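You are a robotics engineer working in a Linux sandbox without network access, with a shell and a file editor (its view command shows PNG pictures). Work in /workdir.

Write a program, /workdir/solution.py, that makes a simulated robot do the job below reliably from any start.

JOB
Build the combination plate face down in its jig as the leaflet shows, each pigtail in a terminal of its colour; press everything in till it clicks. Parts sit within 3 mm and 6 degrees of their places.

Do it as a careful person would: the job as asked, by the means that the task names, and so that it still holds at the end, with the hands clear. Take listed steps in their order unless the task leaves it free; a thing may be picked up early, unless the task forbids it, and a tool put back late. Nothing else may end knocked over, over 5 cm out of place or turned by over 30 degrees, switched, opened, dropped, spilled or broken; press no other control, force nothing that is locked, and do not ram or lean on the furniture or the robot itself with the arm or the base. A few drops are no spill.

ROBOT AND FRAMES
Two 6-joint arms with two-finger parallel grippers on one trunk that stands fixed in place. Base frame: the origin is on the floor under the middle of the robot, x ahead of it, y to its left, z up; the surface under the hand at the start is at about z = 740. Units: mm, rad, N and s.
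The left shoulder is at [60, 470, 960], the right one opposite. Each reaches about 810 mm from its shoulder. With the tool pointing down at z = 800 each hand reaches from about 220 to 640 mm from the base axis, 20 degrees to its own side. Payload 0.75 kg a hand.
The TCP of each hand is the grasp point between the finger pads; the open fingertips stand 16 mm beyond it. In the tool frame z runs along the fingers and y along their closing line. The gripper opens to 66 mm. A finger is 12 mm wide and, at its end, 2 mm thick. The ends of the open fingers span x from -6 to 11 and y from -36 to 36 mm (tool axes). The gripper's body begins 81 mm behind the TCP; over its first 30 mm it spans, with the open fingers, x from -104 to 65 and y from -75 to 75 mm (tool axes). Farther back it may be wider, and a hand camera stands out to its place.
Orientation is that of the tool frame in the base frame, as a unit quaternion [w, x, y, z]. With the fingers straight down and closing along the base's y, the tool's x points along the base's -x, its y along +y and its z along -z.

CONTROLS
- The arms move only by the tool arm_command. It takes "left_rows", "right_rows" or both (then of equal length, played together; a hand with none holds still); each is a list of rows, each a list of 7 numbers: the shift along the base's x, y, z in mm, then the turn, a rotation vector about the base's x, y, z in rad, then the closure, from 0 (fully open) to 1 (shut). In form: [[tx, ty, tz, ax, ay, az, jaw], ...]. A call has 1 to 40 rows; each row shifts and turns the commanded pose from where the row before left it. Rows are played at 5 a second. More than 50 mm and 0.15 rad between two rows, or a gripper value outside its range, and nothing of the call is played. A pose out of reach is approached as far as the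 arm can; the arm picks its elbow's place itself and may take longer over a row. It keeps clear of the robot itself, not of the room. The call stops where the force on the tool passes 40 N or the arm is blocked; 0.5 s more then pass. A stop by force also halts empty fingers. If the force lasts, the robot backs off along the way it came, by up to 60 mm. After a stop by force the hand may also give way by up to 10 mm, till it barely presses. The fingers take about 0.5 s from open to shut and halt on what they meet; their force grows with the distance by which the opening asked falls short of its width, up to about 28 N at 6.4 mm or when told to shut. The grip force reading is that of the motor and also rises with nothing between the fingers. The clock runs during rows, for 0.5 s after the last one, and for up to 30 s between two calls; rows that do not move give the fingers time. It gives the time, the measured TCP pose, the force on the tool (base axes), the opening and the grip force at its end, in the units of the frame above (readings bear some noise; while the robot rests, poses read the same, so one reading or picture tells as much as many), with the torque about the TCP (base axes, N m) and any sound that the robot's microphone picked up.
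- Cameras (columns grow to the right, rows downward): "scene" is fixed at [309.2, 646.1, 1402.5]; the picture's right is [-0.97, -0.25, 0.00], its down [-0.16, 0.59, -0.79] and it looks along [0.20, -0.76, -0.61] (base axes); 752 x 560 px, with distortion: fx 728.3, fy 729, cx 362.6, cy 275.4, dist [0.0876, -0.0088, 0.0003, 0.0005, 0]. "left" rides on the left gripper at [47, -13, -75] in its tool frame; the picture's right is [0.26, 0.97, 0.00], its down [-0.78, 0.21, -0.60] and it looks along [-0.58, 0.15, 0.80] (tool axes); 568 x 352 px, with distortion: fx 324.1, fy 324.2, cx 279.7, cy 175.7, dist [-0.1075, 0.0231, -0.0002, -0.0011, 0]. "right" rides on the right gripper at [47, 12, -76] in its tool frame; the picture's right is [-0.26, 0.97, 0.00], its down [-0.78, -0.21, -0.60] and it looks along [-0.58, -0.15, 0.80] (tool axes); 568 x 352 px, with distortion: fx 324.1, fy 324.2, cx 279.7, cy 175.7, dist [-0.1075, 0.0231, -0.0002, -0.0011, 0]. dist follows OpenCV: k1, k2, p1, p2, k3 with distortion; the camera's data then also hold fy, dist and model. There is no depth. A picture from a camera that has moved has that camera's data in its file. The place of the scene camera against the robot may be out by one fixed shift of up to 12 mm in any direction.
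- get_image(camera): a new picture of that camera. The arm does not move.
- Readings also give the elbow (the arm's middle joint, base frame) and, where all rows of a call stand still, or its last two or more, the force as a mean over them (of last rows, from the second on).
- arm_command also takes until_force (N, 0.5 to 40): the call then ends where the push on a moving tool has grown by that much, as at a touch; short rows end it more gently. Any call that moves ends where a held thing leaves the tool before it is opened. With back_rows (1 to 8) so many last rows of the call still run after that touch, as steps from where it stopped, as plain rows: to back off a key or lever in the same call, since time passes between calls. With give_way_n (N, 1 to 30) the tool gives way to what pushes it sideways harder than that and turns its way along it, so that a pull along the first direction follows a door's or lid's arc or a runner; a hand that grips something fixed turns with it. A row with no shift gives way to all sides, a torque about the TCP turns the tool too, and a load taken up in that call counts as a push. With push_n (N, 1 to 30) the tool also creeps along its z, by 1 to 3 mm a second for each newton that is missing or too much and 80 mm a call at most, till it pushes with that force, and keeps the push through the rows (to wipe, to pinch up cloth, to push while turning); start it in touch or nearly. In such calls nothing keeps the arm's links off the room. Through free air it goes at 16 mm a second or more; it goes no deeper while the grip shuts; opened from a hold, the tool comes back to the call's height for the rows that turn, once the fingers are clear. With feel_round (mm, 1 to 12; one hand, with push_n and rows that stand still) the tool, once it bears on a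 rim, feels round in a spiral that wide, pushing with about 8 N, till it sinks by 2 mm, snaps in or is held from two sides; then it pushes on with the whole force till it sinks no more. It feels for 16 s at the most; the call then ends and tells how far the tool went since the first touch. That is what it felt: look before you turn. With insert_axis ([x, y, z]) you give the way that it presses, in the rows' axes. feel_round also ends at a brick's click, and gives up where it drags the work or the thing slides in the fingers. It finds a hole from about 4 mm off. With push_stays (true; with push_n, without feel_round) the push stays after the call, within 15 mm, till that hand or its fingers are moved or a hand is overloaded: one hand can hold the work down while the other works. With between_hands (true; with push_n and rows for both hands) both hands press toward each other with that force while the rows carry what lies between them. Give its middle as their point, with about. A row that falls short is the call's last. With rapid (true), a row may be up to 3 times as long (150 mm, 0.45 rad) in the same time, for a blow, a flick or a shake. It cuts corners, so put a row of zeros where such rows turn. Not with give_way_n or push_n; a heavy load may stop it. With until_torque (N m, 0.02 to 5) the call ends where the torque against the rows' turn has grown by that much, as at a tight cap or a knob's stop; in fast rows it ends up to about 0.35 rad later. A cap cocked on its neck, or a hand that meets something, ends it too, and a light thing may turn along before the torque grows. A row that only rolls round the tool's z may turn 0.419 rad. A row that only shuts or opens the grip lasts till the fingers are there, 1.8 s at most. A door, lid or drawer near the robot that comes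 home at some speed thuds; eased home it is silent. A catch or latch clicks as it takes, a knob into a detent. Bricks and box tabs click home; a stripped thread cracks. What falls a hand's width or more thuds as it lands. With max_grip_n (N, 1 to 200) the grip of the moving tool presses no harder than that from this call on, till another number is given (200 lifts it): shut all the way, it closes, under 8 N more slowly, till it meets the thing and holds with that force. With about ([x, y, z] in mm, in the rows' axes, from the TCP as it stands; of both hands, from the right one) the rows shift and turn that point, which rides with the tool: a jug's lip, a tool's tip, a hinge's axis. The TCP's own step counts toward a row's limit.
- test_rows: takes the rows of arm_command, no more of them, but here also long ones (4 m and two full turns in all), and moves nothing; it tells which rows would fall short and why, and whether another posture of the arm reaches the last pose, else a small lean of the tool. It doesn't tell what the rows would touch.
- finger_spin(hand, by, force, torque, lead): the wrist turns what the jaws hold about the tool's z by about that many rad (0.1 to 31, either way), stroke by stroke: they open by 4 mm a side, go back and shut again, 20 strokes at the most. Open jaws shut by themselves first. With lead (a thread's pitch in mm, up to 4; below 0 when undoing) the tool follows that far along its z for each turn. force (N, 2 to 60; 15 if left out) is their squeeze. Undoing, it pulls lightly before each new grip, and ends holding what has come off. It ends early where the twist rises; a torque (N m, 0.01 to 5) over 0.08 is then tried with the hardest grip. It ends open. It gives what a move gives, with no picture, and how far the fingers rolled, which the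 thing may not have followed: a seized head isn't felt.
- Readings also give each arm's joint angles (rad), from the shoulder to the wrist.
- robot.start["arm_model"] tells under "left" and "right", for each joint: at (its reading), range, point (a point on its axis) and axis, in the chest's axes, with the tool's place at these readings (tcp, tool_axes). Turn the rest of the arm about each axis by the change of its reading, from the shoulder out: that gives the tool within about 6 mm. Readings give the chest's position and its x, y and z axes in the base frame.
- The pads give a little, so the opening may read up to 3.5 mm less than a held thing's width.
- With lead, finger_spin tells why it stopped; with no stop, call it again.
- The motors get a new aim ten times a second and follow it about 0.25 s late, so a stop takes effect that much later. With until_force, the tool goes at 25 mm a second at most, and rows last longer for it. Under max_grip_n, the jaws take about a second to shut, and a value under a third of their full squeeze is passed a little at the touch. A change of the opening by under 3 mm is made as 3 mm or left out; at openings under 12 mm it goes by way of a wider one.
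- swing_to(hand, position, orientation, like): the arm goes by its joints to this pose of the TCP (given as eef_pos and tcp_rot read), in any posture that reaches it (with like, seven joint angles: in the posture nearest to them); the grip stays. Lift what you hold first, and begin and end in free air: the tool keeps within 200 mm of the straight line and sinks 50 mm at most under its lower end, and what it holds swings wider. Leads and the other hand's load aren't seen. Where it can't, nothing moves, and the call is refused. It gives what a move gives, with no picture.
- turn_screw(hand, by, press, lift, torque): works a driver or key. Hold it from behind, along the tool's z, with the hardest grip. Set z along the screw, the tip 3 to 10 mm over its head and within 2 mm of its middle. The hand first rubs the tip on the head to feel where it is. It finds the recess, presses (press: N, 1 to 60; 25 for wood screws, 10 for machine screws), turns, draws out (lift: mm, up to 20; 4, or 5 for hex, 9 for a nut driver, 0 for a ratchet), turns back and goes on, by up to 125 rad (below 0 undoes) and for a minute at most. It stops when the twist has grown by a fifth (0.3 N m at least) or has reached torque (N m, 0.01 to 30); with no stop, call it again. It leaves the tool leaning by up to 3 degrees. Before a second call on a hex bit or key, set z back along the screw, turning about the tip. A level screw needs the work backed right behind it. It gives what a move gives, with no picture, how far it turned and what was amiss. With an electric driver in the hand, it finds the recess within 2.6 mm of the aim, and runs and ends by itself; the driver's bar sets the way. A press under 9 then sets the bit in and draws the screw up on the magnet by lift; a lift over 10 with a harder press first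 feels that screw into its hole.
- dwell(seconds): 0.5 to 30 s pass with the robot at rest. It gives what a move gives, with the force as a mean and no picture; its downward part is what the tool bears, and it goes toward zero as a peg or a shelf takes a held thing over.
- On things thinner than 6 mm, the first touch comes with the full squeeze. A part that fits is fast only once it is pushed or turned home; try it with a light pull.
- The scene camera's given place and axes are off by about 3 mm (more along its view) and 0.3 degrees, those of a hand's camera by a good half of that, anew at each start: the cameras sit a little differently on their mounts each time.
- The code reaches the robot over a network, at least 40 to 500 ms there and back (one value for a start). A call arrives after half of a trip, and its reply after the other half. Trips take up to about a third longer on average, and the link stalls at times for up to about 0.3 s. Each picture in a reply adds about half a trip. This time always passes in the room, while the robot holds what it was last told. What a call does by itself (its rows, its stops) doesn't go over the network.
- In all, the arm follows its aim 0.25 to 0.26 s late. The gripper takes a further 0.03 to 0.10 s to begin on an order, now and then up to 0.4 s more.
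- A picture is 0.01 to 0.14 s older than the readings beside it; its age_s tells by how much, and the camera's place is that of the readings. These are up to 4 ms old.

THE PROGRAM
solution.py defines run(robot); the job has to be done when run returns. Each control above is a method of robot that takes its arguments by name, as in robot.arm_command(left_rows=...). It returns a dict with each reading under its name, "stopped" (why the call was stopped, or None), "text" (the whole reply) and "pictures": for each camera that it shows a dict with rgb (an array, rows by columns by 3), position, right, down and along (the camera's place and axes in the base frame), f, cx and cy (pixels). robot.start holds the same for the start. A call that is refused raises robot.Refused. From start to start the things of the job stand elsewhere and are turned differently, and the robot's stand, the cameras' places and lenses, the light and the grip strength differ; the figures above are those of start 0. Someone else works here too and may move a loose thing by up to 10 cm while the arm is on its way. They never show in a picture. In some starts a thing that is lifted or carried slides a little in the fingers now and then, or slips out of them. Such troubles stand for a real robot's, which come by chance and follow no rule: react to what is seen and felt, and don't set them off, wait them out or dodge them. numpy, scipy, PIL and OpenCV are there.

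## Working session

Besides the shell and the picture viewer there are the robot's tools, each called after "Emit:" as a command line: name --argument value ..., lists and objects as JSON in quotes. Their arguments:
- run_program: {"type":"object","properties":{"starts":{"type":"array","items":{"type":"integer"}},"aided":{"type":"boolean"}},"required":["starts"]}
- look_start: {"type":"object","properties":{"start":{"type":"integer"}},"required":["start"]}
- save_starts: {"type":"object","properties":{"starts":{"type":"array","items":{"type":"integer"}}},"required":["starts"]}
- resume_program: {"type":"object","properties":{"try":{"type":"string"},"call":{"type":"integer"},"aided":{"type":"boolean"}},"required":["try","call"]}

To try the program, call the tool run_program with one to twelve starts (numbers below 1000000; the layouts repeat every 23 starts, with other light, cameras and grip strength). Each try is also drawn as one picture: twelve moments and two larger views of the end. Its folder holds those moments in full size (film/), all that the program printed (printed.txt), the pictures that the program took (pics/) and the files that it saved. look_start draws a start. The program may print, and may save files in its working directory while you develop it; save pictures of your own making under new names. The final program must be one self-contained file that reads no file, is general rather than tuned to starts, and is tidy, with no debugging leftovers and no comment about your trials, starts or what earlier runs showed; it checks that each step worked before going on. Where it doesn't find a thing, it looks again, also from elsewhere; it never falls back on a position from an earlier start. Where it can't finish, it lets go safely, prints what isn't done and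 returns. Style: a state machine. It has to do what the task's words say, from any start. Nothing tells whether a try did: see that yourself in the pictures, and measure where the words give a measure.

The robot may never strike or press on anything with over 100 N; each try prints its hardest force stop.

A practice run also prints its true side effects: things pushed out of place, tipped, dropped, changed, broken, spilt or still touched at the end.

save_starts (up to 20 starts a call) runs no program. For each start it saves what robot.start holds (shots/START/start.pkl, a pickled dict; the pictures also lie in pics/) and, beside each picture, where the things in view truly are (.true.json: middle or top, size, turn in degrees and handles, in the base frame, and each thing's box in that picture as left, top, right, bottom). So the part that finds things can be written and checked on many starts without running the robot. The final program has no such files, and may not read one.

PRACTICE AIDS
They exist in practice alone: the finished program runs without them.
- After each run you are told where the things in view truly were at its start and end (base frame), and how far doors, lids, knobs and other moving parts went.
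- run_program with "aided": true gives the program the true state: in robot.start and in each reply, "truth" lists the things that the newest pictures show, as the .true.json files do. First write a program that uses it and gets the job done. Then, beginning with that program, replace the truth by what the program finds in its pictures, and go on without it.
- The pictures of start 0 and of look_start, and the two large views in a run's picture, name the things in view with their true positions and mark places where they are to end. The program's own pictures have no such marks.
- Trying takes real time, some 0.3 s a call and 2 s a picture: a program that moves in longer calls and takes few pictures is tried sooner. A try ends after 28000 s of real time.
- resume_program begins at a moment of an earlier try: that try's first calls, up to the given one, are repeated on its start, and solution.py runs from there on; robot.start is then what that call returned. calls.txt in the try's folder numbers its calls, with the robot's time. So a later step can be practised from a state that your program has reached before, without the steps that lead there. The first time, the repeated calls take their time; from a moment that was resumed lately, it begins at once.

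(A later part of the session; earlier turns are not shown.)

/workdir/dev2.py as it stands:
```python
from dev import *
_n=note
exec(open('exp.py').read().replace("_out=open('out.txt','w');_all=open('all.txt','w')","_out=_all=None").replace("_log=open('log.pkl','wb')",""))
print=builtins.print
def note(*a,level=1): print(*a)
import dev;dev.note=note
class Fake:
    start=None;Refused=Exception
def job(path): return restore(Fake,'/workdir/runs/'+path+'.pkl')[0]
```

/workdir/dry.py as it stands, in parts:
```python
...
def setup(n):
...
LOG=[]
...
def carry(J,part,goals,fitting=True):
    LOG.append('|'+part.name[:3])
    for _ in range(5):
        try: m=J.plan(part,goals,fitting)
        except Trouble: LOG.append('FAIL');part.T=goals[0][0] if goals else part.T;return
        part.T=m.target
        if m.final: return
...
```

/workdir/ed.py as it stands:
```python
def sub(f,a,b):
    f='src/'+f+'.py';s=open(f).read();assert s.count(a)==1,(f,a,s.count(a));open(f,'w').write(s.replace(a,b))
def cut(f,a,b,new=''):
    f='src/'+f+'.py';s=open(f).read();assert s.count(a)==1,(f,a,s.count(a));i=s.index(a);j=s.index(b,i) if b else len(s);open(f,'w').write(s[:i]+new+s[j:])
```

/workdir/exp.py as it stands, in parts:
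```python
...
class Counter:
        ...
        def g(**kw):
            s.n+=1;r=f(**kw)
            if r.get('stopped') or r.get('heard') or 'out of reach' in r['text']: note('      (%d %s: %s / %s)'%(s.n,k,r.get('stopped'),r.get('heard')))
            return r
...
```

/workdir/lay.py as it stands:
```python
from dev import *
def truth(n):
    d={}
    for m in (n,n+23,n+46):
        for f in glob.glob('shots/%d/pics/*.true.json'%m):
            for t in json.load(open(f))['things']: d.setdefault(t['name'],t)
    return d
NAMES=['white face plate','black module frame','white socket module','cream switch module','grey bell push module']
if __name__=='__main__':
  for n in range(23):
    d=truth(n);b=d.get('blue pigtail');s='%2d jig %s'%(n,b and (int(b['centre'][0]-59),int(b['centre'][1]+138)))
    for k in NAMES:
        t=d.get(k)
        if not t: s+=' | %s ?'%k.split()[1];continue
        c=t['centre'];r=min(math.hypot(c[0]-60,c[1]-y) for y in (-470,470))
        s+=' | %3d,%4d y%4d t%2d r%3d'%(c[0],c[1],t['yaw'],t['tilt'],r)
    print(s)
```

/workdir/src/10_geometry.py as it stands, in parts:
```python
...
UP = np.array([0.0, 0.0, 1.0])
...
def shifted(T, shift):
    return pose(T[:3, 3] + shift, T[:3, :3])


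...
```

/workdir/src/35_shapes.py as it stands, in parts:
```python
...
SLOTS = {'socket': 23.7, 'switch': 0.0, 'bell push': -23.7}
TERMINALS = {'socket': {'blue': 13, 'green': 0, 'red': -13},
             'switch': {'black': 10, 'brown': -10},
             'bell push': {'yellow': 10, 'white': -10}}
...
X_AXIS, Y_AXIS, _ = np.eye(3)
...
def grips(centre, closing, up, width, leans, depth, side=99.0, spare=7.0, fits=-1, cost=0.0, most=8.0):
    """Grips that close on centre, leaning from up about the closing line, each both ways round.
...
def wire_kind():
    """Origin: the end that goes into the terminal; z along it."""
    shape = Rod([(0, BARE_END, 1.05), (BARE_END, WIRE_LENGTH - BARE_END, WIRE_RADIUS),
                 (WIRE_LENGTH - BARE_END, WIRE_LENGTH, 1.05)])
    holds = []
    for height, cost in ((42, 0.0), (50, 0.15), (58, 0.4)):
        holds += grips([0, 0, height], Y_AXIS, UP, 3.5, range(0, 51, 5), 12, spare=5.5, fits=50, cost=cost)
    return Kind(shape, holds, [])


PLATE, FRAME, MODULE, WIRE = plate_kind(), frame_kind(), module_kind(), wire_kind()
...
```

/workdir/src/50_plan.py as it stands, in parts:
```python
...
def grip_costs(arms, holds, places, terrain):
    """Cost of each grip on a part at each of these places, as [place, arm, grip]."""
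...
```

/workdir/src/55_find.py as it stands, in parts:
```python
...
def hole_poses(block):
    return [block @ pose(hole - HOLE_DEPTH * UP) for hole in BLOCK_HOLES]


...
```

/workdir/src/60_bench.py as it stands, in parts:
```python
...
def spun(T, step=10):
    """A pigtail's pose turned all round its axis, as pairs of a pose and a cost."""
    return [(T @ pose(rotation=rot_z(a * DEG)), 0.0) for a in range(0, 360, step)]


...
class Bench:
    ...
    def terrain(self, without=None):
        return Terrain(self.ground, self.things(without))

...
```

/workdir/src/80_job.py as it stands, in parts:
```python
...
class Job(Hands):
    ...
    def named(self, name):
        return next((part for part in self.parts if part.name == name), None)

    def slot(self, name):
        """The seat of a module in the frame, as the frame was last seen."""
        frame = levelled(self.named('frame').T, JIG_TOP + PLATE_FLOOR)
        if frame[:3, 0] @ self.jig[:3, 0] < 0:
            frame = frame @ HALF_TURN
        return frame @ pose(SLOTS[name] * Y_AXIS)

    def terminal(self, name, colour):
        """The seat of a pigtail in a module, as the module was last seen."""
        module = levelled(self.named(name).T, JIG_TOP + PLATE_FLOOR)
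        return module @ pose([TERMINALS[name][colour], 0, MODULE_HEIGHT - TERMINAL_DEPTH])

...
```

```bash
cd /workdir && cat > d2.py <<'E'
from dry import *
for n in (9,20,1):
  for perm in itertools.permutations(TERMINALS['socket']):
    J=setup(n);LOG.clear();J.named('plate').T=J.jig;J.named('frame').T=shifted(J.jig,2*UP)
    for name in SLOTS: J.named(name).T=J.slot(name)
    for c in perm: carry(J,J.named(c+' pigtail'),spun(J.terminal('socket',c)))
    print(n,' '.join(LOG))
E
python3 d2.py & python3 dry.py m $(seq 0 22) | cut -c1-260 > d.txt; wait; cat d.txt
```

```text
9 |blu L4.0/45-45 |gre FAIL |red L2.0/35-35
9 |blu L4.0/45-45 |red R1.8/35-35 |gre FAIL
9 |gre R2.5/35-35 |blu FAIL |red L2.0/35-35
9 |gre R2.5/35-35 |red L2.0/35-35 |blu FAIL
9 |red R1.8/35-35 |blu L3.4/45-45 |gre FAIL
9 |red R1.8/35-35 |gre FAIL |blu FAIL
20 |blu R1.6/30-30 |gre R7.0/5-5> R2.8/40-40 |red R2.3/35-35
20 |blu R1.6/30-30 |red R0.9/25-25 |gre FAIL
20 |gre R1.4/25-25 |blu FAIL |red R2.3/35-35
20 |gre R1.4/25-25 |red R2.3/35-35 |blu FAIL
20 |red R0.9/25-25 |blu R2.7/35-35 |gre FAIL
20 |red R0.9/25-25 |gre FAIL |blu FAIL
1 |blu R1.6/30-30 |gre R2.5/35-35 |red R1.6/30-30
1 |blu R1.6/30-30 |red R0.9/25-25 |gre FAIL
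1 |gre R1.4/25-25 |blu FAIL |red R1.6/30-30
1 |gre R1.4/25-25 |red R1.6/30-30 |blu FAIL
1 |red R0.9/25-25 |blu R3.1/35-35 |gre FAIL
1 |red R0.9/25-25 |gre FAIL |blu FAIL
0 [489. -30.] |soc R2.8/45-45 |swi R11.9/35-35> R3.5/40-50 |bel R5.7/40-40 L8.4/0-0> L3.4/50-40 |soc R0.8/20-20 |swi R0.4/15-15 |bel R0.2/10-10 19s
1 [539. -30.] |soc R5.2/40-40 L2.9/45-45 |swi R3.3/45-45 |bel R10.1/15-15> R3.4/40-50 |soc R6.6/0-0> R2.4/35-35 |swi R1.7/30-30 |bel L5.2/10-10> R1.1/25-25 25s
2 [539. -80.] |soc R4.6/45-45 |swi R5.7/20-20 R8.3/0-0> R3.3/40-50 |bel R3.4/45-45 |soc R1.0/20-20 |swi R0.8/15-15 |bel R0.3/10-10 19s
3 [489. -80.] |soc R6.9/0-0> R2.9/40-50 |swi R3.5/40-50 |bel R14.0/40-40> R3.7/45-45 |soc R0.2/10-10 |swi R0.0/5-5 |bel R0.1/0-0 16s
4 [489. -80.] |soc R9.4/30-30> L3.1/45-45 |swi R3.6/45-45 |bel R4.5/35-55 |soc R0.1/10-10 |swi R0.1/5-5 |bel R0.0/0-0 16s
5 [539. -30.] |soc R6.8/20-20 R2.9/40-50 |swi R3.8/45-45 |bel R5.5/40-40 R5.0/45-45 |soc R2.5/35-35 |swi R2.4/30-30 |bel R1.1/25-25 16s
6 [539. -30.] |soc R2.9/40-50 |swi R4.8/55-35 |bel L8.3/0-0> L3.4/45-45 |soc R2.5/35-35 |swi R5.7/0-0> R1.6/30-30 |bel R1.0/25-25 22s
7 [539. -80.] |soc R7.2/0-0> R3.0/50-40 |bel R8.2/0-0> L3.4/45-45 |soc R1.0/20-20 |swi R0.6/15-15 |bel R0.3/10-10 17s
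8 [539. -80.] |soc R3.5/45-45 |swi R2.9/45-45 |bel R4.2/40-50 |soc R2.5/20-20 |swi R0.6/15-15 |bel R0.4/10-10 9s
9 [489.  70.] |soc R5.2/35-55 |swi R3.3/40-50 |bel L9.3/0-0> L3.3/45-45 |soc L0.2/0-0 |swi L0.3/5-5 |bel L0.4/10-10 15s
10 [ 489. -130.] |soc R5.7/35-55 |swi R4.9/40-50 |bel R3.4/40-50 |soc R0.0/0-0 |swi R0.0/0-0 |bel R0.2/0-0 14s
11 [ 539. -130.] |soc R7.2/0-0> R3.0/45-45 |swi R8.3/0-0> L3.4/45-45 |bel R3.4/40-50 |soc R0.3/10-10 |swi R0.1/5-5 |bel R0.0/0-0 16s
12 [539. -30.] |soc R4.5/35-55 |swi R5.0/25-25 R3.6/40-50 |bel R3.3/45-45 |soc R7.0/0-0> R2.5/35-35 |swi R1.7/30-30 |bel L5.1/10-10> R1.0/25-25 23s
13 [489.  70.] |soc L3.6/40-50 |swi L3.2/40-50 |bel L13.6/40-40> R3.6/40-50 |soc L0.2/0-0 |swi L0.2/5-5 |bel L0.6/5-5 9s
14 [489. -80.] |soc R9.7/30-30> R3.1/50-40 |swi R3.5/40-50 |bel R3.1/40-50 |soc R0.1/10-10 |swi R0.0/5-5 |bel R0.0/0-0 9s
15 [539. -30.] |soc R8.3/35-35 L2.9/45-45 |swi R8.2/0-0> R3.3/45-45 |bel R3.2/45-45 |soc R6.8/0-0> R2.4/35-35 |swi L5.8/5-5> R1.6/30-30 |bel R1.1/25-25 25s
16 [489. -30.] |soc R7.3/0-0> L3.0/45-45 |swi R8.4/5-5> R3.3/50-40 |bel R4.7/40-50 |soc L0.9/25-25 |swi R0.6/10-10 |bel R1.7/0-0 20s
17 [489. -30.] |soc L3.9/40-50 |swi R8.2/0-0> L3.4/40-50 |bel R3.4/40-50 |soc L0.9/25-25 |swi R0.7/10-10 |bel R1.7/0-0 9s
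18 [ 489. -130.] |soc R7.5/0-0> R3.1/45-45 |swi R3.2/45-45 |bel R7.2/35-55 |soc R0.0/0-0 |swi R0.0/0-0 |bel R0.0/0-0 14s
19 [539. -80.] |soc R5.5/40-50 |swi R8.2/0-0> R3.3/45-45 |bel R3.8/35-55 |soc R0.9/20-20 |swi R0.6/15-15 |bel R0.4/10-10 15s
20 [489.  20.] |soc R4.5/15-15 R3.5/35-55 |swi R3.4/40-50 |bel R4.2/40-50 |soc L0.4/10-10 |swi L0.6/15-15 |bel R0.8/20-20 12s
21 [489. -30.] |soc R14.0/50-50> R2.9/40-50 |swi R9.6/15-15> L3.5/45-45 |bel R3.3/45-45 |soc R0.8/20-20 |swi R0.8/10-10 |bel R0.2/10-10 16s
22 [489.  20.] |soc R3.0/40-50 |swi R5.1/40-50 |bel R8.3/0-0> R3.3/50-40 |soc L0.4/10-10 |swi L0.6/15-15 |bel R0.8/20-20 14s
```

```bash
cd /workdir && python3 - <<'E'
from ed import *
sub('35_shapes',"""    for height, cost in ((42, 0.0), (50, 0.15), (58, 0.4)):
        holds += grips([0, 0, height], Y_AXIS, UP, 3.5, range(0, 51, 5), 12, spare=5.5, fits=50, cost=cost)
""","""    for height, past, cost in ((42, 8, 0.0), (50, 8, 0.15), (58, 8, 0.4), (62, 5, 1.0)):
        holds += grips([0, 0, height], Y_AXIS, UP, 3.5, range(0, 56, 5), 12, spare=5.5, fits=55, cost=cost, most=past)
""")
E
cat > d2.py <<'E'
from dry import *
J=setup(9);J.named('plate').T=J.jig;J.named('frame').T=shifted(J.jig,2*UP)
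for name in SLOTS: J.named(name).T=J.slot(name)
b=J.named('blue pigtail');hole=b.T;b.T=J.terminal('socket','blue');g=J.named('green pigtail');ter=J.terrain(g)
for nm,T in (('src',g.T),('bluehole',hole),('empty',hole_poses(J.block)[7]),('goal',J.terminal('socket','green'))):
    c=grip_costs(J.arms,WIRE.grips,[U for U,_ in spun(T)],ter).min(0).reshape(2,4,12,2).min(-1)
    for a in range(2):
        if np.isfinite(c[a]).any(): print(nm,J.arms[a].side);print(np.where(np.isfinite(c[a]),c[a],0).round(1))
E
python3 d2.py;  python3 dry.py w 9 20 1
```

```text
src right
[[0.  0.  1.1 1.  1.1 0.  0.  0.  0.  0.  0.  0. ]
 [0.  2.  0.5 0.2 1.1 1.2 1.4 0.  0.  0.  0.  0. ]
 [0.  2.  0.3 0.2 0.3 0.4 0.6 0.9 0.  0.  0.  0. ]
 [0.  0.  0.2 0.1 0.2 0.4 0.6 0.9 1.9 0.  0.  0. ]]
bluehole right
[[0.  0.  0.  0.5 1.1 1.2 1.4 1.6 0.  0.  0.  0. ]
 [0.  0.  0.  0.4 0.3 1.2 1.1 1.1 0.  0.  0.  0. ]
 [0.  0.  0.  0.3 0.2 0.4 0.6 0.8 1.2 2.2 0.  0. ]
 [0.  0.  0.  0.3 0.2 0.4 0.6 0.8 1.1 1.4 2.5 2.9]]
bluehole left
[[0.  0.  0.  0.  0.  0.  0.  0.  0.  0.  3.1 0. ]
 [0.  0.  0.  0.  0.  0.  0.  0.  0.  2.7 3.  3.4]
 [0.  0.  0.  0.  0.  0.  0.  0.  3.1 2.6 2.9 2.5]
 [0.  0.  0.  0.  0.  0.  0.  0.  2.5 2.  1.9 2.4]]
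empty right
[[0.8 0.4 0.3 0.1 0.2 0.4 0.6 0.9 1.2 1.4 1.7 2.1]
 [0.  0.  0.1 0.1 0.2 0.4 0.6 0.9 1.1 1.4 1.7 2.1]
 [0.  0.  0.1 0.1 0.2 0.4 0.6 0.9 1.1 1.4 1.7 2. ]
 [0.  0.  0.1 0.1 0.2 0.4 0.6 0.8 1.1 1.4 1.7 2. ]]
goal right
[[0.  0.  0.  0.  0.  0.  0.  0.  0.  0.  0.  0. ]
 [0.  0.  0.  0.  0.  0.  0.  0.  0.  0.  0.  0. ]
 [0.  0.  0.  0.  0.  0.  0.  0.  0.  0.  0.  0. ]
 [0.  0.  0.  0.  0.  0.  0.  0.  0.  2.5 2.5 2.1]]
goal left
[[0.  0.  1.1 1.  0.4 0.6 0.6 0.9 1.2 1.5 1.9 2.3]
 [0.  0.  1.  0.3 0.4 0.6 0.6 0.9 1.2 1.5 1.9 2.3]
 [0.2 0.2 0.1 0.1 0.3 0.4 0.6 0.9 1.2 1.5 1.8 2.2]
 [0.1 0.  0.1 0.1 0.3 0.4 0.6 0.8 1.2 1.5 1.8 2.1]]
9 [489.  70.] |blu L4.0/45-45 |gre R9.5/15-15> R4.9/45-45 |red L2.0/35-35 |bla R2.7/35-35 |bro R1.7/35-35 |yel R1.4/30-30 |whi R1.2/30-30 6s
20 [489.  20.] |blu R1.6/30-30 |gre R2.9/35-35 |red R2.3/35-35 |bla R1.2/25-25 |bro R1.0/20-20 |yel R0.8/20-20 |whi R0.8/15-15 5s
1 [539. -30.] |blu R1.6/30-30 |gre R2.4/30-30 |red R1.6/30-30 |bla R1.2/25-25 |bro R1.0/20-20 |yel R0.9/25-25 |whi R0.8/15-15 4s
```

Emit:
run_program --starts '[0,9,12,3,7,20]'

```text
start 0: the program ran to its end; ended at 1280 s after 829 calls; force stops 7, the hardest at 40 N; side effects: none; picture: runs/036_start0/film.png
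truly, at the start (base frame, mm): white face plate middle [313.0, -52.0, 744.0], turned 64.0 degrees; black module frame middle [558.0, 168.0, 761.0], turned -129.0 degrees; white socket module middle [311.0, -208.0, 751.0], turned 84.0 degrees; cream switch module middle [624.0, -107.0, 751.0], turned 88.0 degrees; grey bell push module middle [628.0, -34.0, 751.0], turned 68.0 degrees; blue pigtail middle [548.0, -168.0, 788.0], turned -90.0 degrees; green pigtail middle [549.0, -200.0, 788.0], turned -90.0 degrees; red pigtail middle [511.0, -167.0, 788.0], turned -90.0 degrees; black pigtail middle [548.0, -232.0, 788.0], turned -90.0 degrees; brown pigtail middle [511.0, -198.0, 788.0], turned -90.0 degrees; yellow pigtail middle [547.0, -264.0, 788.0], turned -90.0 degrees; white pigtail middle [512.0, -232.0, 788.0], turned -90.0 degrees; third blue terminal lever middle [443.0, -364.0, 776.0], turned to 60.0 degrees (shut 0.0, open 60.0); third orange terminal lever middle [460.0, -356.0, 776.0], turned to 60.0 degrees (shut 0.0, open 60.0); second blue terminal lever middle [452.0, -382.0, 776.0], turned to 60.0 degrees (shut 0.0, open 60.0); second orange terminal lever middle [469.0, -374.0, 776.0], turned to 60.0 degrees (shut 0.0, open 60.0)
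truly, at the end (base frame, mm): white face plate middle [490.0, -30.0, 762.0], turned -90.0 degrees; black module frame middle [490.0, -30.0, 768.0], turned -90.0 degrees; white socket module middle [490.0, -6.0, 775.0], turned -90.0 degrees; cream switch module middle [624.0, -107.0, 751.0], turned 88.0 degrees; grey bell push module middle [628.0, -34.0, 751.0], turned 68.0 degrees; blue pigtail middle [548.0, -168.0, 788.0], turned -90.0 degrees; green pigtail middle [549.0, -200.0, 788.0], turned -90.0 degrees; red pigtail middle [511.0, -167.0, 788.0], turned -90.0 degrees; black pigtail middle [548.0, -232.0, 788.0], turned -90.0 degrees; brown pigtail middle [511.0, -198.0, 788.0], turned -90.0 degrees; yellow pigtail middle [547.0, -264.0, 788.0], turned -90.0 degrees; white pigtail middle [512.0, -232.0, 788.0], turned -90.0 degrees; second blue terminal lever middle [452.0, -382.0, 776.0], turned to 60.0 degrees (shut 0.0, open 60.0); third blue terminal lever middle [443.0, -364.0, 776.0], turned to 60.0 degrees (shut 0.0, open 60.0); first blue terminal lever middle [460.0, -399.0, 776.0], turned to 60.0 degrees (shut 0.0, open 60.0); second orange terminal lever middle [469.0, -374.0, 776.0], turned to 60.0 degrees (shut 0.0, open 60.0)
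truly, parts that move: third blue terminal lever turns from 0 (shut) to 60 (open) degrees: 60 at the start, 60 to 60 on the way, 60 at the end; third orange terminal lever turns from 0 (shut) to 60 (open) degrees: 60 at the start, 60 to 60 on the way, 60 at the end; second blue terminal lever turns from 0 (shut) to 60 (open) degrees: 60 at the start, 60 to 60 on the way, 60 at the end; second orange terminal lever turns from 0 (shut) to 60 (open) degrees: 60 at the start, 60 to 60 on the way, 60 at the end; first blue terminal lever turns from 0 (shut) to 60 (open) degrees: 60 at the start, 60 to 60 on the way, 60 at the end; first orange terminal lever turns from 0 (shut) to 60 (open) degrees: 60 at the start, 60 to 60 on the way, 60 at the end

start 9: the program ran to its end; ended at 1635 s after 1012 calls; force stops 0; side effects: none; picture: runs/036_start9/film.png
truly, at the start (base frame, mm): white face plate middle [377.0, 196.0, 753.0], turned 158.0 degrees; black module frame middle [597.0, 317.0, 759.0], turned -46.0 degrees; white socket module middle [348.0, -57.0, 751.0], turned -10.0 degrees; cream switch module middle [324.0, 72.0, 751.0], turned -81.0 degrees; grey bell push module middle [397.0, 95.0, 751.0], turned -48.0 degrees; blue pigtail middle [548.0, -68.0, 788.0], turned -90.0 degrees; green pigtail middle [549.0, -100.0, 788.0], turned -90.0 degrees; red pigtail middle [511.0, -67.0, 788.0], turned -90.0 degrees; black pigtail middle [548.0, -132.0, 788.0], turned -90.0 degrees; brown pigtail middle [511.0, -98.0, 788.0], turned -90.0 degrees; yellow pigtail middle [547.0, -164.0, 788.0], turned -90.0 degrees; white pigtail middle [512.0, -132.0, 788.0], turned -90.0 degrees; third blue terminal lever middle [443.0, -264.0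, 776.0], turned to 60.0 degrees (shut 0.0, open 60.0); third orange terminal lever middle [460.0, -256.0, 776.0], turned to 60.0 degrees (shut 0.0, open 60.0); second blue terminal lever middle [452.0, -282.0, 776.0], turned to 60.0 degrees (shut 0.0, open 60.0); second orange terminal lever middle [469.0, -274.0, 776.0], turned to 60.0 degrees (shut 0.0, open 60.0)
truly, at the end (base frame, mm): white face plate middle [316.0, 10.0, 744.0], turned 121.0 degrees; black module frame middle [316.0, 10.0, 750.0], turned -59.0 degrees; white socket module middle [304.0, 31.0, 757.0], turned -59.0 degrees; cream switch module middle [316.0, 10.0, 757.0], turned -59.0 degrees; grey bell push module middle [329.0, -10.0, 757.0], turned -59.0 degrees; blue pigtail middle [548.0, -68.0, 788.0], turned -90.0 degrees; green pigtail middle [549.0, -100.0, 788.0], turned -90.0 degrees; red pigtail middle [511.0, -67.0, 788.0], turned -90.0 degrees; black pigtail middle [548.0, -132.0, 788.0], turned -90.0 degrees; brown pigtail middle [511.0, -98.0, 788.0], turned -90.0 degrees; yellow pigtail middle [547.0, -164.0, 788.0], turned -90.0 degrees; white pigtail middle [512.0, -132.0, 788.0], turned -90.0 degrees; first blue terminal lever middle [460.0, -299.0, 776.0], turned to 60.0 degrees (shut 0.0, open 60.0); second blue terminal lever middle [452.0, -282.0, 776.0], turned to 60.0 degrees (shut 0.0, open 60.0); third blue terminal lever middle [443.0, -264.0, 776.0], turned to 60.0 degrees (shut 0.0, open 60.0); first orange terminal lever middle [477.0, -292.0, 776.0], turned to 60.0 degrees (shut 0.0, open 60.0)
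truly, parts that move: third blue terminal lever turns from 0 (shut) to 60 (open) degrees: 60 at the start, 60 to 60 on the way, 60 at the end; third orange terminal lever turns from 0 (shut) to 60 (open) degrees: 60 at the start, 60 to 60 on the way, 60 at the end; second blue terminal lever turns from 0 (shut) to 60 (open) degrees: 60 at the start, 60 to 60 on the way, 60 at the end; second orange terminal lever turns from 0 (shut) to 60 (open) degrees: 60 at the start, 60 to 60 on the way, 60 at the end; first orange terminal lever turns from 0 (shut) to 60 (open) degrees: 60 at the start, 60 to 60 on the way, 60 at the end; first blue terminal lever turns from 0 (shut) to 60 (open) degrees: 60 at the start, 60 to 60 on the way, 60 at the end

start 12: the program ran to its end; ended at 1785 s after 966 calls; force stops 0; side effects: none; picture: runs/036_start12/film.png
truly, at the start (base frame, mm): white face plate middle [440.0, 130.0, 753.0], turned 148.0 degrees; black module frame middle [588.0, 222.0, 758.0], turned 92.0 degrees; white socket module middle [621.0, -343.0, 751.0], turned -126.0 degrees; cream switch module middle [684.0, -186.0, 751.0], turned -76.0 degrees; grey bell push module middle [311.0, -253.0, 751.0], turned -59.0 degrees; blue pigtail middle [598.0, -168.0, 788.0], turned -90.0 degrees; green pigtail middle [599.0, -200.0, 788.0], turned -90.0 degrees; red pigtail middle [561.0, -167.0, 788.0], turned -90.0 degrees; black pigtail middle [598.0, -232.0, 788.0], turned -90.0 degrees; brown pigtail middle [561.0, -199.0, 788.0], turned -90.0 degrees; yellow pigtail middle [597.0, -264.0, 788.0], turned -90.0 degrees; white pigtail middle [562.0, -232.0, 788.0], turned -90.0 degrees; third blue terminal lever middle [493.0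, -364.0, 776.0], turned to 60.0 degrees (shut 0.0, open 60.0); third orange terminal lever middle [510.0, -356.0, 776.0], turned to 60.0 degrees (shut 0.0, open 60.0); second blue terminal lever middle [501.0, -382.0, 776.0], turned to 60.0 degrees (shut 0.0, open 60.0); second orange terminal lever middle [519.0, -374.0, 776.0], turned to 60.0 degrees (shut 0.0, open 60.0)
truly, at the end (base frame, mm): white face plate middle [541.0, -31.0, 762.0], turned -90.0 degrees; black module frame middle [541.0, -31.0, 769.0], turned 90.0 degrees; white socket module middle [314.0, 14.0, 757.0], turned 60.0 degrees; cream switch module middle [684.0, -186.0, 751.0], turned -76.0 degrees; grey bell push module middle [389.0, -27.0, 757.0], turned 151.0 degrees; blue pigtail middle [598.0, -168.0, 788.0], turned -90.0 degrees; green pigtail middle [599.0, -200.0, 788.0], turned -90.0 degrees; red pigtail middle [561.0, -167.0, 788.0], turned -90.0 degrees; black pigtail middle [598.0, -232.0, 788.0], turned -90.0 degrees; brown pigtail middle [561.0, -199.0, 788.0], turned -90.0 degrees; yellow pigtail middle [597.0, -264.0, 788.0], turned -90.0 degrees; white pigtail middle [562.0, -232.0, 788.0], turned -90.0 degrees; third blue terminal lever middle [493.0, -364.0, 776.0], turned to 60.0 degrees (shut 0.0, open 60.0); second blue terminal lever middle [501.0, -382.0, 776.0], turned to 60.0 degrees (shut 0.0, open 60.0); first blue terminal lever middle [510.0, -400.0, 776.0], turned to 60.0 degrees (shut 0.0, open 60.0); third orange terminal lever middle [510.0, -356.0, 776.0], turned to 60.0 degrees (shut 0.0, open 60.0)
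truly, parts that move: third blue terminal lever turns from 0 (shut) to 60 (open) degrees: 60 at the start, 60 to 60 on the way, 60 at the end; third orange terminal lever turns from 0 (shut) to 60 (open) degrees: 60 at the start, 60 to 60 on the way, 60 at the end; second blue terminal lever turns from 0 (shut) to 60 (open) degrees: 60 at the start, 60 to 60 on the way, 60 at the end; second orange terminal lever turns from 0 (shut) to 60 (open) degrees: 60 at the start, 60 to 60 on the way, 60 at the end; first blue terminal lever turns from 0 (shut) to 60 (open) degrees: 60 at the start, 60 to 60 on the way, 60 at the end; first orange terminal lever turns from 0 (shut) to 60 (open) degrees: 60 at the start, 60 to 60 on the way, 60 at the end

start 3: the program ran to its end; ended at 2051 s after 1303 calls; force stops 4, the hardest at 42 N; side effects: none; picture: runs/036_start3/film.png
truly, at the start (base frame, mm): white face plate middle [357.0, 42.0, 753.0], turned 12.0 degrees; black module frame middle [530.0, 46.0, 759.0], turned -7.0 degrees; white socket module middle [426.0, -310.0, 751.0], turned 9.0 degrees; cream switch module middle [407.0, -222.0, 751.0], turned 76.0 degrees; grey bell push module middle [620.0, -69.0, 751.0], turned 71.0 degrees; blue pigtail middle [548.0, -218.0, 788.0], turned -90.0 degrees; green pigtail middle [549.0, -250.0, 788.0], turned -90.0 degrees; red pigtail middle [511.0, -217.0, 788.0], turned -90.0 degrees; black pigtail middle [548.0, -282.0, 788.0], turned -90.0 degrees; brown pigtail middle [511.0, -248.0, 788.0], turned -90.0 degrees; yellow pigtail middle [547.0, -314.0, 788.0], turned -90.0 degrees; white pigtail middle [512.0, -282.0, 788.0], turned -90.0 degrees; third orange terminal lever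 middle [460.0, -406.0, 776.0], turned to 60.0 degrees (shut 0.0, open 60.0); third blue terminal lever middle [443.0, -414.0, 776.0], turned to 60.0 degrees (shut 0.0, open 60.0); second orange terminal lever middle [469.0, -424.0, 776.0], turned to 60.0 degrees (shut 0.0, open 60.0); second blue terminal lever middle [452.0, -432.0, 776.0], turned to 60.0 degrees (shut 0.0, open 60.0)
truly, at the end (base frame, mm): white face plate middle [318.0, 24.0, 744.0], turned 60.0 degrees; black module frame middle [318.0, 24.0, 750.0], turned 60.0 degrees; white socket module middle [306.0, 3.0, 757.0], turned 60.0 degrees; cream switch module middle [344.0, -90.0, 757.0], turned -60.0 degrees; grey bell push module middle [620.0, -69.0, 751.0], turned 71.0 degrees; blue pigtail middle [548.0, -218.0, 788.0], turned -90.0 degrees; green pigtail middle [549.0, -250.0, 788.0], turned -90.0 degrees; red pigtail middle [511.0, -217.0, 788.0], turned -90.0 degrees; black pigtail middle [548.0, -282.0, 788.0], turned -90.0 degrees; brown pigtail middle [511.0, -248.0, 788.0], turned -90.0 degrees; yellow pigtail middle [547.0, -314.0, 788.0], turned -90.0 degrees; white pigtail middle [512.0, -282.0, 788.0], turned -90.0 degrees; third blue terminal lever middle [443.0, -414.0, 776.0], turned to 60.0 degrees (shut 0.0, open 60.0); second blue terminal lever middle [452.0, -432.0, 776.0], turned to 60.0 degrees (shut 0.0, open 60.0); first blue terminal lever middle [460.0, -449.0, 776.0], turned to 60.0 degrees (shut 0.0, open 60.0); third orange terminal lever middle [460.0, -406.0, 776.0], turned to 60.0 degrees (shut 0.0, open 60.0)
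truly, parts that move: third orange terminal lever turns from 0 (shut) to 60 (open) degrees: 60 at the start, 60 to 60 on the way, 60 at the end; third blue terminal lever turns from 0 (shut) to 60 (open) degrees: 60 at the start, 60 to 60 on the way, 60 at the end; second orange terminal lever turns from 0 (shut) to 60 (open) degrees: 60 at the start, 60 to 60 on the way, 60 at the end; second blue terminal lever turns from 0 (shut) to 60 (open) degrees: 60 at the start, 60 to 60 on the way, 60 at the end; first blue terminal lever turns from 0 (shut) to 60 (open) degrees: 60 at the start, 60 to 60 on the way, 60 at the end; first orange terminal lever turns from 0 (shut) to 60 (open) degrees: 60 at the start, 60 to 60 on the way, 60 at the end

start 7: the program ran to its end; ended at 416 s after 191 calls; force stops 0; side effects: none; picture: runs/036_start7/film.png
truly, at the start (base frame, mm): white face plate middle [465.0, 159.0, 753.0], turned 35.0 degrees; black module frame middle [658.0, 129.0, 756.0], turned 108.0 degrees; white socket module middle [412.0, -183.0, 751.0], turned -142.0 degrees; cream switch module middle [515.0, -206.0, 757.0], turned 97.0 degrees; grey bell push module middle [389.0, 2.0, 751.0], turned -21.0 degrees; blue pigtail middle [598.0, -218.0, 788.0], turned -90.0 degrees; green pigtail middle [599.0, -250.0, 788.0], turned -90.0 degrees; red pigtail middle [561.0, -217.0, 788.0], turned -90.0 degrees; black pigtail middle [598.0, -282.0, 788.0], turned -90.0 degrees; brown pigtail middle [561.0, -249.0, 788.0], turned -90.0 degrees; yellow pigtail middle [597.0, -314.0, 788.0], turned -90.0 degrees; white pigtail middle [562.0, -282.0, 788.0], turned -90.0 degrees; third blue terminal lever middle [493.0, -414.0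, 776.0], turned to 60.0 degrees (shut 0.0, open 60.0); third orange terminal lever middle [510.0, -406.0, 776.0], turned to 60.0 degrees (shut 0.0, open 60.0); second blue terminal lever middle [501.0, -432.0, 776.0], turned to 60.0 degrees (shut 0.0, open 60.0); second orange terminal lever middle [519.0, -424.0, 776.0], turned to 60.0 degrees (shut 0.0, open 60.0)
truly, at the end (base frame, mm): white face plate middle [540.0, -80.0, 762.0], turned -90.0 degrees; black module frame middle [658.0, 129.0, 756.0], turned 108.0 degrees; white socket module middle [412.0, -183.0, 751.0], turned -142.0 degrees; cream switch module middle [515.0, -206.0, 757.0], turned 97.0 degrees; grey bell push module middle [389.0, 2.0, 751.0], turned -21.0 degrees; blue pigtail middle [598.0, -218.0, 788.0], turned -90.0 degrees; green pigtail middle [599.0, -250.0, 788.0], turned -90.0 degrees; red pigtail middle [561.0, -217.0, 788.0], turned -90.0 degrees; black pigtail middle [598.0, -282.0, 788.0], turned -90.0 degrees; brown pigtail middle [561.0, -249.0, 788.0], turned -90.0 degrees; yellow pigtail middle [597.0, -314.0, 788.0], turned -90.0 degrees; white pigtail middle [562.0, -282.0, 788.0], turned -90.0 degrees; third blue terminal lever middle [493.0, -414.0, 776.0], turned to 60.0 degrees (shut 0.0, open 60.0); second blue terminal lever middle [501.0, -432.0, 776.0], turned to 60.0 degrees (shut 0.0, open 60.0); first blue terminal lever middle [510.0, -450.0, 776.0], turned to 60.0 degrees (shut 0.0, open 60.0); third orange terminal lever middle [510.0, -406.0, 776.0], turned to 60.0 degrees (shut 0.0, open 60.0)
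truly, parts that move: third blue terminal lever turns from 0 (shut) to 60 (open) degrees: 60 at the start, 60 to 60 on the way, 60 at the end; third orange terminal lever turns from 0 (shut) to 60 (open) degrees: 60 at the start, 60 to 60 on the way, 60 at the end; second blue terminal lever turns from 0 (shut) to 60 (open) degrees: 60 at the start, 60 to 60 on the way, 60 at the end; second orange terminal lever turns from 0 (shut) to 60 (open) degrees: 60 at the start, 60 to 60 on the way, 60 at the end; first blue terminal lever turns from 0 (shut) to 60 (open) degrees: 60 at the start, 60 to 60 on the way, 60 at the end; first orange terminal lever turns from 0 (shut) to 60 (open) degrees: 60 at the start, 60 to 60 on the way, 60 at the end

start 20: the program ran to its end; ended at 1489 s after 819 calls; force stops 0; side effects: none; picture: runs/036_start20/film.png
truly, at the start (base frame, mm): white face plate middle [448.0, 265.0, 756.0], turned -96.0 degrees; black module frame middle [339.0, 86.0, 748.0], turned 0.0 degrees; white socket module middle [609.0, -120.0, 751.0], turned -145.0 degrees; cream switch module middle [565.0, -298.0, 751.0], turned -68.0 degrees; grey bell push module middle [355.0, -106.0, 751.0], turned -165.0 degrees; blue pigtail middle [548.0, -118.0, 788.0], turned -90.0 degrees; green pigtail middle [549.0, -150.0, 788.0], turned -90.0 degrees; red pigtail middle [511.0, -117.0, 788.0], turned -90.0 degrees; black pigtail middle [548.0, -182.0, 788.0], turned -90.0 degrees; brown pigtail middle [511.0, -148.0, 788.0], turned -90.0 degrees; yellow pigtail middle [547.0, -214.0, 788.0], turned -90.0 degrees; white pigtail middle [512.0, -182.0, 788.0], turned -90.0 degrees; third blue terminal lever middle [443.0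, -314.0, 776.0], turned to 60.0 degrees (shut 0.0, open 60.0); third orange terminal lever middle [460.0, -306.0, 776.0], turned to 60.0 degrees (shut 0.0, open 60.0); second blue terminal lever middle [452.0, -332.0, 776.0], turned to 60.0 degrees (shut 0.0, open 60.0); second orange terminal lever middle [469.0, -324.0, 776.0], turned to 60.0 degrees (shut 0.0, open 60.0)
truly, at the end (base frame, mm): white face plate middle [489.0, 21.0, 762.0], turned 90.0 degrees; black module frame middle [318.0, 172.0, 748.0], turned -59.0 degrees; white socket module middle [306.0, 192.0, 760.0], turned -59.0 degrees; cream switch module middle [277.0, 113.0, 757.0], turned -28.0 degrees; grey bell push module middle [342.0, 23.0, 757.0], turned -60.0 degrees; blue pigtail middle [548.0, -118.0, 788.0], turned -90.0 degrees; green pigtail middle [549.0, -150.0, 788.0], turned -90.0 degrees; red pigtail middle [511.0, -117.0, 788.0], turned -90.0 degrees; black pigtail middle [548.0, -182.0, 788.0], turned -90.0 degrees; brown pigtail middle [511.0, -148.0, 788.0], turned -90.0 degrees; yellow pigtail middle [547.0, -214.0, 788.0], turned -90.0 degrees; white pigtail middle [512.0, -182.0, 788.0], turned -90.0 degrees; first blue terminal lever middle [460.0, -349.0, 776.0], turned to 60.0 degrees (shut 0.0, open 60.0); second blue terminal lever middle [452.0, -332.0, 776.0], turned to 60.0 degrees (shut 0.0, open 60.0); third blue terminal lever middle [443.0, -314.0, 776.0], turned to 60.0 degrees (shut 0.0, open 60.0); first orange terminal lever middle [477.0, -342.0, 776.0], turned to 60.0 degrees (shut 0.0, open 60.0)
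truly, parts that move: third blue terminal lever turns from 0 (shut) to 60 (open) degrees: 60 at the start, 60 to 60 on the way, 60 at the end; third orange terminal lever turns from 0 (shut) to 60 (open) degrees: 60 at the start, 60 to 60 on the way, 60 at the end; second blue terminal lever turns from 0 (shut) to 60 (open) degrees: 60 at the start, 60 to 60 on the way, 60 at the end; second orange terminal lever turns from 0 (shut) to 60 (open) degrees: 60 at the start, 60 to 60 on the way, 60 at the end; first blue terminal lever turns from 0 (shut) to 60 (open) degrees: 60 at the start, 60 to 60 on the way, 60 at the end; first orange terminal lever turns from 0 (shut) to 60 (open) degrees: 60 at the start, 60 to 60 on the way, 60 at the end
```

```bash
cd /workdir; paste - - - < mem.txt | awk 'NR%4==1{print $1,$4,$8,$9}'; for s in 0 9 12 3 7 20; do echo == $s; grep -E "Step|Trouble|Traceback|Error" runs/036_start$s/out.txt | cut -c1-90 | sed 's/Step: //' | tr '\n' ';' | cut -c1-1100; echo; done
```

```text
00:34:52 348 3635 0.26
00:38:52 1569 2414 3.85
00:42:52 1333 2651 0.37
00:46:52 1364 2620 0.77
00:50:52 1372 2612 0.35
00:54:52 1376 2608 0.73
00:58:52 542 3441 0.26
01:02:52 352 3632 0.33
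01:06:52 262 3722 0.01
01:10:52 258 3725 0.00
01:14:52 251 3733 0.00
01:18:52 252 3732 0.00
== 0
[0] look round;[78] lay plate;[124] lay frame;[184] try frame;[284] click frame;[311] fit module;[356] Trouble: the socket is not home;[357] fit module;[586] turn frame;[593] lay frame;[740] try frame;[796] Trouble: no hand can take the module where it has to go;[797] try frame;[812] Trouble: no hand can take the module where it has to go;[813] try frame;[819] Trouble: no hand can take the module where it has to go;[820] try frame;[826] Trouble: no hand can take the module where it has to go;

== 9
[0] look round;[79] lay plate;[140] lay frame;[201] try frame;[296] Trouble: the socket is no longer there;[297] try frame;[412] click frame;[440] fit module;[482] fit module;[546] fit module;[696] Trouble: the bell push is not home;[697] fit module;[753] Trouble: the frame was not found;[754] fit module;[934] Trouble: no good grip on the bell push was reached;[935] fit module;[1009] Trouble: the frame was not found;

== 12
[0] look round;[79] lay plate;[133] Trouble: the plate does not lie flat in the jig;[134] lay plate;[190] lay frame;[239] try frame;[470] Trouble: no good grip on the socket was reached;[471] try frame;[629] Trouble: no good grip on the socket was reached;[630] try frame;[800] Trouble: no good grip on the socket was reached;[801] try frame;[963] Trouble: no good grip on the socket was reached;

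== 3
[0] look round;[78] lay plate;[135] lay frame;[193] try frame;[362] click frame;[388] fit module;[431] Trouble: the socket is not home;[432] fit module;[653] turn frame;[660] lay frame;[776] try frame;[867] turn frame;[902] lay frame;[989] try frame;[1123] Trouble: the frame was not found;[1124] try frame;[1182] Trouble: the frame was not found;[1183] try frame;[1241] Trouble: the frame was not found;[1242] try frame;[1300] Trouble: the frame was not found;

== 7
[0] look round;[79] lay plate;[159] lay frame;[167] Trouble: no hand can take the frame where it has to go;[168] lay frame;[174] Trouble: no hand can take the frame where it has to go;[175] lay frame;[181] Trouble: no hand can take the frame where it has to go;[182] lay frame;[188] Trouble: no hand can take the frame where it has to go;

== 20
[0] look round;[78] lay plate;[136] lay frame;[222] try frame;[384] Trouble: the socket is no longer there;[385] try frame;[483] turn frame;[513] lay frame;[590] try frame;[651] Trouble: the socket did not stay in its slot;[652] try frame;[679] Trouble: the fingers missed the socket;[680] try frame;[753] Trouble: the socket did not stay in its slot;[754] try frame;[797] Trouble: the socket has turned too far in the hand;
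```

```bash
cd /workdir && cat > seg.sh <<'E'
#!/bin/sh
# usage: seg.sh RUN_START FROM TO [out|all] [width]
awk -v a=$2 -v b=$3 '/^\[[0-9]+\]/{n=substr($1,2)+0} n>=a&&n<b' /workdir/runs/$1/${4:-out}.txt | cut -c1-${5:-130}
E
chmod +x seg.sh; ./seg.sh 036_start0 184 357; echo; ./seg.sh 036_start3 388 432;  echo; ./seg.sh 036_start9 412 697 | grep -E "Step|Troub|pressed|sits|entered|locate"
```

```text
[184] Step: try frame
  locate module 0.66 n429 [ 305.2 -206.9  751.2] moved [0.1 0.4 -0.2 | 1.2 -0.7 0.1]
  move right cost 2.7 width 40 own 0.0 lean [45, 45] True [334. -30. 740.]
  hover 0.67 n190 [0.0 -0.2 -0.3 | -0.5 -0.7 0.3]
  take miss 0.3 left -0.5 [0.5 0.8 -0.6 | -0.2 0.0 0.0]
    width 39.3 of 40
  set down left 1.3
  locate module 0.67 n419 [335.4 -29.5 757.5] moved [1.0 0.4 -0.7 | 0.3 0.4 0.5]
  rings socket 0.19, next switch 0.53
  locate frame 0.58 n1939 [485.6 -29.2 770.4] moved [-0.1 -0.1 0.1 | 0.1 0.5 -0.1]
  move right cost 0.8 width 40 own 0.0 lean [21, 20] True [486.  -5. 760.]
  hover 0.73 n194 [-0.3 -0.1 -0.2 | -0.5 0.8 0.2]
  take miss 0.8 left 0.5 [0.2 -0.6 0.5 | 0.0 -0.1 0.0]
    width 39.3 of 40
  held 0.71 n286 [-0.0 0.7 -0.9 | -0.2 -0.4 -1.0] dist 214
  held 0.70 n281 [0.2 0.0 0.7 | -0.1 -0.4 -0.6] dist 223
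  enter miss 0.5 [-0.1 0.5 19.4 | -0.2 0.1 -0.4]
  entered left 11.2 [0.9 1.3 11.2 | 0.1 -0.0 -0.6] 8.8
  pressed 8 Fz 5 [11.2  6.9] []
  locate socket 0.64 n362 [484.3  -6.2 784.3] moved [-0.9 -1.4 0.7 | -2.5 0.9 1.3]
  rings socket 0.10, next switch 0.46
  sits socket 2.4 7.8 3.0
  sits socket 2.4 7.8 3.0
[284] Step: click frame
  locate frame 0.59 n1428 [484.5 -30.6 770.7] moved [-1.0 -1.4 0.3 | 0.3 -0.4 0.4]
  move right cost 0.3 width 53 own 0.0 lean [15, 15] True [485. -31. 763.]
  hover 0.52 n468 [-0.5 -0.7 -1.2 | -0.5 0.5 -0.1]
  take miss 0.2 left -0.4 [0.1 0.9 -0.4 | 0.4 -0.3 0.1]
    width 51.9 of 53
      (307 arm_command: None / snap)
  pressed 26 Fz 23 [-0.  -0.2 -0.4 -0.5 -0.6 -1.6] ['snap']
[311] Step: fit module
  locate socket 0.61 n325 [484.5  -5.8 782.1] moved [0.1 1.6 -2.2 | 4.1 0.4 -0.3]
  rings socket 0.10, next switch 0.45
  locate frame 0.49 n1369 [484.1 -30.5 769.8] moved [-0.3 0.3 1.5 | 1.1 -0.2 -0.3]
  sits socket 1.3 5.6 2.5
  move right cost 0.8 width 40 own 0.0 lean [22, 20] True [484.  -7. 760.]
  hover 0.81 n172 [0.2 0.3 0.0 | -0.7 -0.0 -0.0]
  take miss 0.3 left 0.3 [0.3 2.9 0.3 | 0.3 -0.1 -0.2]
    width 39.6 of 40
      (345 arm_command: stopped in row 4 (right hand): the force on the tool passed its limit at 40 N (the readings are from after
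  pressed 30 Fz 3 [ 3.8  3.2  3.1  2.4  1.9  1.7  0.1 -1.4] ['snap']
  locate socket 0.67 n309 [485.5  -4.4 776.4] moved [0.4 1.0 -1.2 | 3.2 -0.3 -1.0]
  sits socket 3.7 -0.1 4.8
[356] Trouble: the socket is not home

[388] Step: fit module
  locate socket 0.76 n331 [489.4 -52.  785.3] moved [-1.6 -3.4 0.4 | -5.4 -0.0 -0.1]
  rings socket 0.19, next switch 0.46
  locate frame 0.53 n1569 [489.8 -75.3 769.6] moved [-0.4 0.1 0.3 | -0.4 0.7 -0.1]
  sits socket 0.9 8.8 1.5
  move right cost 0.3 width 40 own 0.0 lean [13, 15] True [490. -52. 760.]
  hover 0.69 n175 [-0.6 -0.5 -1.2 | 0.6 0.6 0.5]
  take miss 0.5 left 0.3 [0.3 0.3 0.3 | 0.2 -0.0 0.1]
    width 39.4 of 40
      (420 arm_command: None / snap)
  pressed 30 Fz 23 [8.2 8.1 5.6 4.6 3.9 1.8 0.2] ['snap']
  locate socket 0.79 n302 [490.6 -50.5 775.7] moved [0.2 2.5 -0.9 | 3.6 -0.0 -0.3]
  sits socket 2.2 -0.7 3.5
[431] Trouble: the socket is not home

[412] Step: click frame
  locate frame 0.54 n1629 [490.8  67.2 770.4] moved [1.1 -0.1 0.4 | 0.3 0.2 -0.3]
  pressed 22 Fz 22 [ 0.2 -0.1 -0.4 -0.4 -1.3] ['snap']
[440] Step: fit module
  locate socket 0.66 n326 [490.1  90.8 784.3] moved [-0.2 1.2 -1.3 | 1.3 -0.2 0.2]
  locate frame 0.51 n1517 [490.2  67.4 768.7] moved [-0.5 -0.1 -1.0 | -0.7 0.2 0.2]
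  sits socket 1.2 7.8 3.5
  pressed 22 Fz 19 [ 6.   4.5  4.1  1.7 -0.3] ['snap']
  locate socket 0.67 n325 [489.1  91.8 776.8] moved [-1.7 1.0 0.8 | 0.3 1.6 0.2]
  sits socket 1.3 0.4 2.7
[482] Step: fit module
  locate switch 0.69 n417 [322.8 149.4 757.9] moved [0.3 0.2 0.1 | 0.1 -0.3 0.0]
  locate frame 0.48 n1482 [489.2  67.9 768.4] moved [-0.9 0.5 -0.2 | 0.2 -0.8 0.4]
  sits switch 185.3 -18.6 0.3
  entered left 11.6 [1.4 -1.1 11.6 | -0.9 -0.8 -0.2] 6.4
  pressed 18 Fz 18 [11.6  7.4  4.5  0.3] ['snap']
  locate switch 0.68 n284 [489.1  67.8 776.8] moved [-0.6 -0.9 0.2 | -2.2 0.5 -0.5]
  sits switch 1.0 0.3 3.2
[546] Step: fit module
  locate module 0.74 n356 [397.4  92.8 751.8] moved [-0.4 0.1 1.2 | 1.4 1.3 0.2]
  locate module 0.64 n406 [327.7  -8.4 751.5] moved [0.6 1.3 -0.6 | 1.4 -0.9 -0.1]
  locate module 0.63 n401 [323.1 145.7 757.6] moved [-0.1 -0.3 1.0 | -0.0 0.0 1.4]
  locate frame 0.48 n1123 [488.7  68.6 770.3] moved [-0.6 0.8 1.8 | 0.5 0.8 -0.0]
  sits bell push 193.9 -18.9 1.3
  entered left 14.2 [2.0 -1.0 14.2 | 1.0 -0.1 -0.3] 10.7
  pressed 30 Fz 23 [14.2  8.7  5.5  4.5  3.1  3.1 -0.5] ['snap']
  locate bell push 0.75 n264 [489.2  43.  775.6] moved [-0.4 -4.2 0.0 | -5.2 0.0 0.5]
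  sits bell push 3.2 -0.8 4.3
[696] Trouble: the bell push is not home
```

```bash
cd /workdir && ./seg.sh 036_start12 79 134 | grep -vE "hover|width [0-9.]+ of"; ./seg.sh 036_start12 239 471 | grep -vE "hover|width [0-9.]+ of|take miss|set down"; echo;  ./seg.sh 036_start7 79 168| grep -vE "hover|width [0-9.]+ of|take miss|set down"
```

```text
[79] Step: lay plate
  locate plate 0.89 n1229 [439.6 134.4 752.4] moved [0.3 -0.5 0.0 | -1.1 0.3 -0.2]
  sits plate 187.7 -9.4 58.6
  sits plate 187.7 -9.4 122.0
  move left cost 2.7 width 2.2 own 0.0 lean [22, 30] True [541. -24. 757.]
  take miss 0.3 left -2.0 [-0.8 0.1 -2.1 | 0.2 0.5 -0.0]
  held 0.71 n609 [-0.8 1.9 -0.2 | -0.4 1.5 0.2] dist 170
  held 0.75 n575 [0.1 0.5 0.3 | 0.7 0.3 0.2] dist 180
  enter miss 0.1 [0.1 0.1 12.7 | 0.7 0.2 -0.2]
  entered left 2.8 [1.0 -0.6 2.8 | 0.4 0.3 -0.2] 7.1
  locate plate 0.87 n1133 [544.8 -24.  766.7] moved [3.5 0.9 2.2 | -0.1 -7.1 -0.3]
  sits plate 4.4 5.0 6.7
[133] Trouble: the plate does not lie flat in the jig
[239] Step: try frame
  locate module 0.75 n378 [ 315.  -249.8  750.8] moved [1.1 -0.1 -0.3 | 0.7 -0.1 -0.8]
  move right cost 2.8 width 40 own 0.0 lean [43, 45] True [390. -24. 740.]
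  locate module 0.69 n406 [389.6 -23.2 757.3] moved [-1.3 0.3 -1.1 | -0.3 0.4 0.6]
  rings bell push 0.10, next switch 0.86
  locate module 0.81 n422 [ 626.  -336.3  752.8] moved [-0.2 0.9 1.5 | 0.5 0.4 0.3]
  move right cost 3.7 width 40 own 0.0 lean [34, 55] True [310. -84. 740.]
  locate module 0.67 n383 [307.8 -80.5 757.5] moved [-2.3 2.9 0.2 | -0.0 -0.4 -0.7]
  rings socket 0.11, next switch 0.49
  locate frame 0.48 n1563 [541.4 -25.  769.3] moved [0.4 -0.1 -0.9 | -0.0 -0.8 0.0]
  move right cost 0.5 width 40 own 0.0 lean [0, 0] True [314.  16. 740.]
  locate socket 0.74 n333 [314.6  16.3 757.2] moved [0.1 0.8 -0.3 | 0.9 -0.5 0.2]
  rings socket 0.11, next switch 0.46
  move right cost 0.4 width 40 own 0.0 lean [1, 0] True [314.  16. 740.]
  locate socket 0.74 n334 [314.3  17.2 757.2] moved [0.6 1.4 0.1 | 0.9 -0.7 0.2]
  rings socket 0.12, next switch 0.45
  move right cost 0.4 width 40 own 0.0 lean [1, 0] True [314.  16. 740.]
  locate socket 0.72 n331 [314.4  17.8 756.9] moved [0.8 2.1 -0.7 | 1.0 -0.6 0.2]
  rings socket 0.11, next switch 0.45
  move right cost 0.4 width 40 own 0.0 lean [1, 0] True [314.  16. 740.]
  locate socket 0.74 n321 [314.4  17.9 757. ] moved [-0.8 -0.4 -9.8 | 0.0 -0.1 -0.2]
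  rings socket 0.09, next switch 0.46
  move right cost 0.4 width 40 own 0.0 lean [1, 0] True [314.  16. 740.]
  locate socket 0.75 n332 [313.5  15.  757.1] moved [-0.1 -0.8 -0.2 | 0.5 -1.0 0.0]
  rings socket 0.11, next switch 0.45
[470] Trouble: no good grip on the socket was reached

[79] Step: lay plate
  locate plate 0.85 n1016 [472.9 155.5 753. ] moved [-0.3 -0.0 3.9 | -6.9 -4.2 -0.1]
  sits plate 248.9 -8.7 125.2
  sits plate 248.9 -8.7 56.2
  move left cost 6.6 width 2.2 own 0.0 lean [15, 10] False [ 316. -106.  740.]
  locate plate 0.74 n1220 [ 319.5 -109.4  743.8] moved [3.5 -2.6 -1.0 | -0.3 -0.1 0.1]
  move right cost 0.2 width 2.2 own 0.0 lean [5, 5] True [546. -83. 757.]
  held 0.79 n532 [-0.8 -0.2 -7.8 | 0.3 5.1 0.1] dist 280
  held 0.78 n533 [0.3 -0.0 0.4 | -0.0 -0.2 -0.2] dist 289
  enter miss 0.1 [0.0 -0.1 14.2 | 0.1 -0.5 -0.1]
  entered left 1.0 [0.4 -0.1 1.0 | 0.1 -0.5 -0.2] 3.4
  locate plate 0.79 n1220 [546.1 -83.5 762.9] moved [-0.3 -0.0 0.1 | -0.2 0.4 -0.2]
  sits plate 0.2 1.1 0.5
[159] Step: lay frame
  locate frame 0.53 n1760 [665.3 125.8 756.6] moved [0.8 0.7 -0.1 | 0.1 -1.0 0.0]
  sits frame 239.6 -10.6 21.9
  sits frame 239.6 -10.6 162.1
[167] Trouble: no hand can take the frame where it has to go
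```

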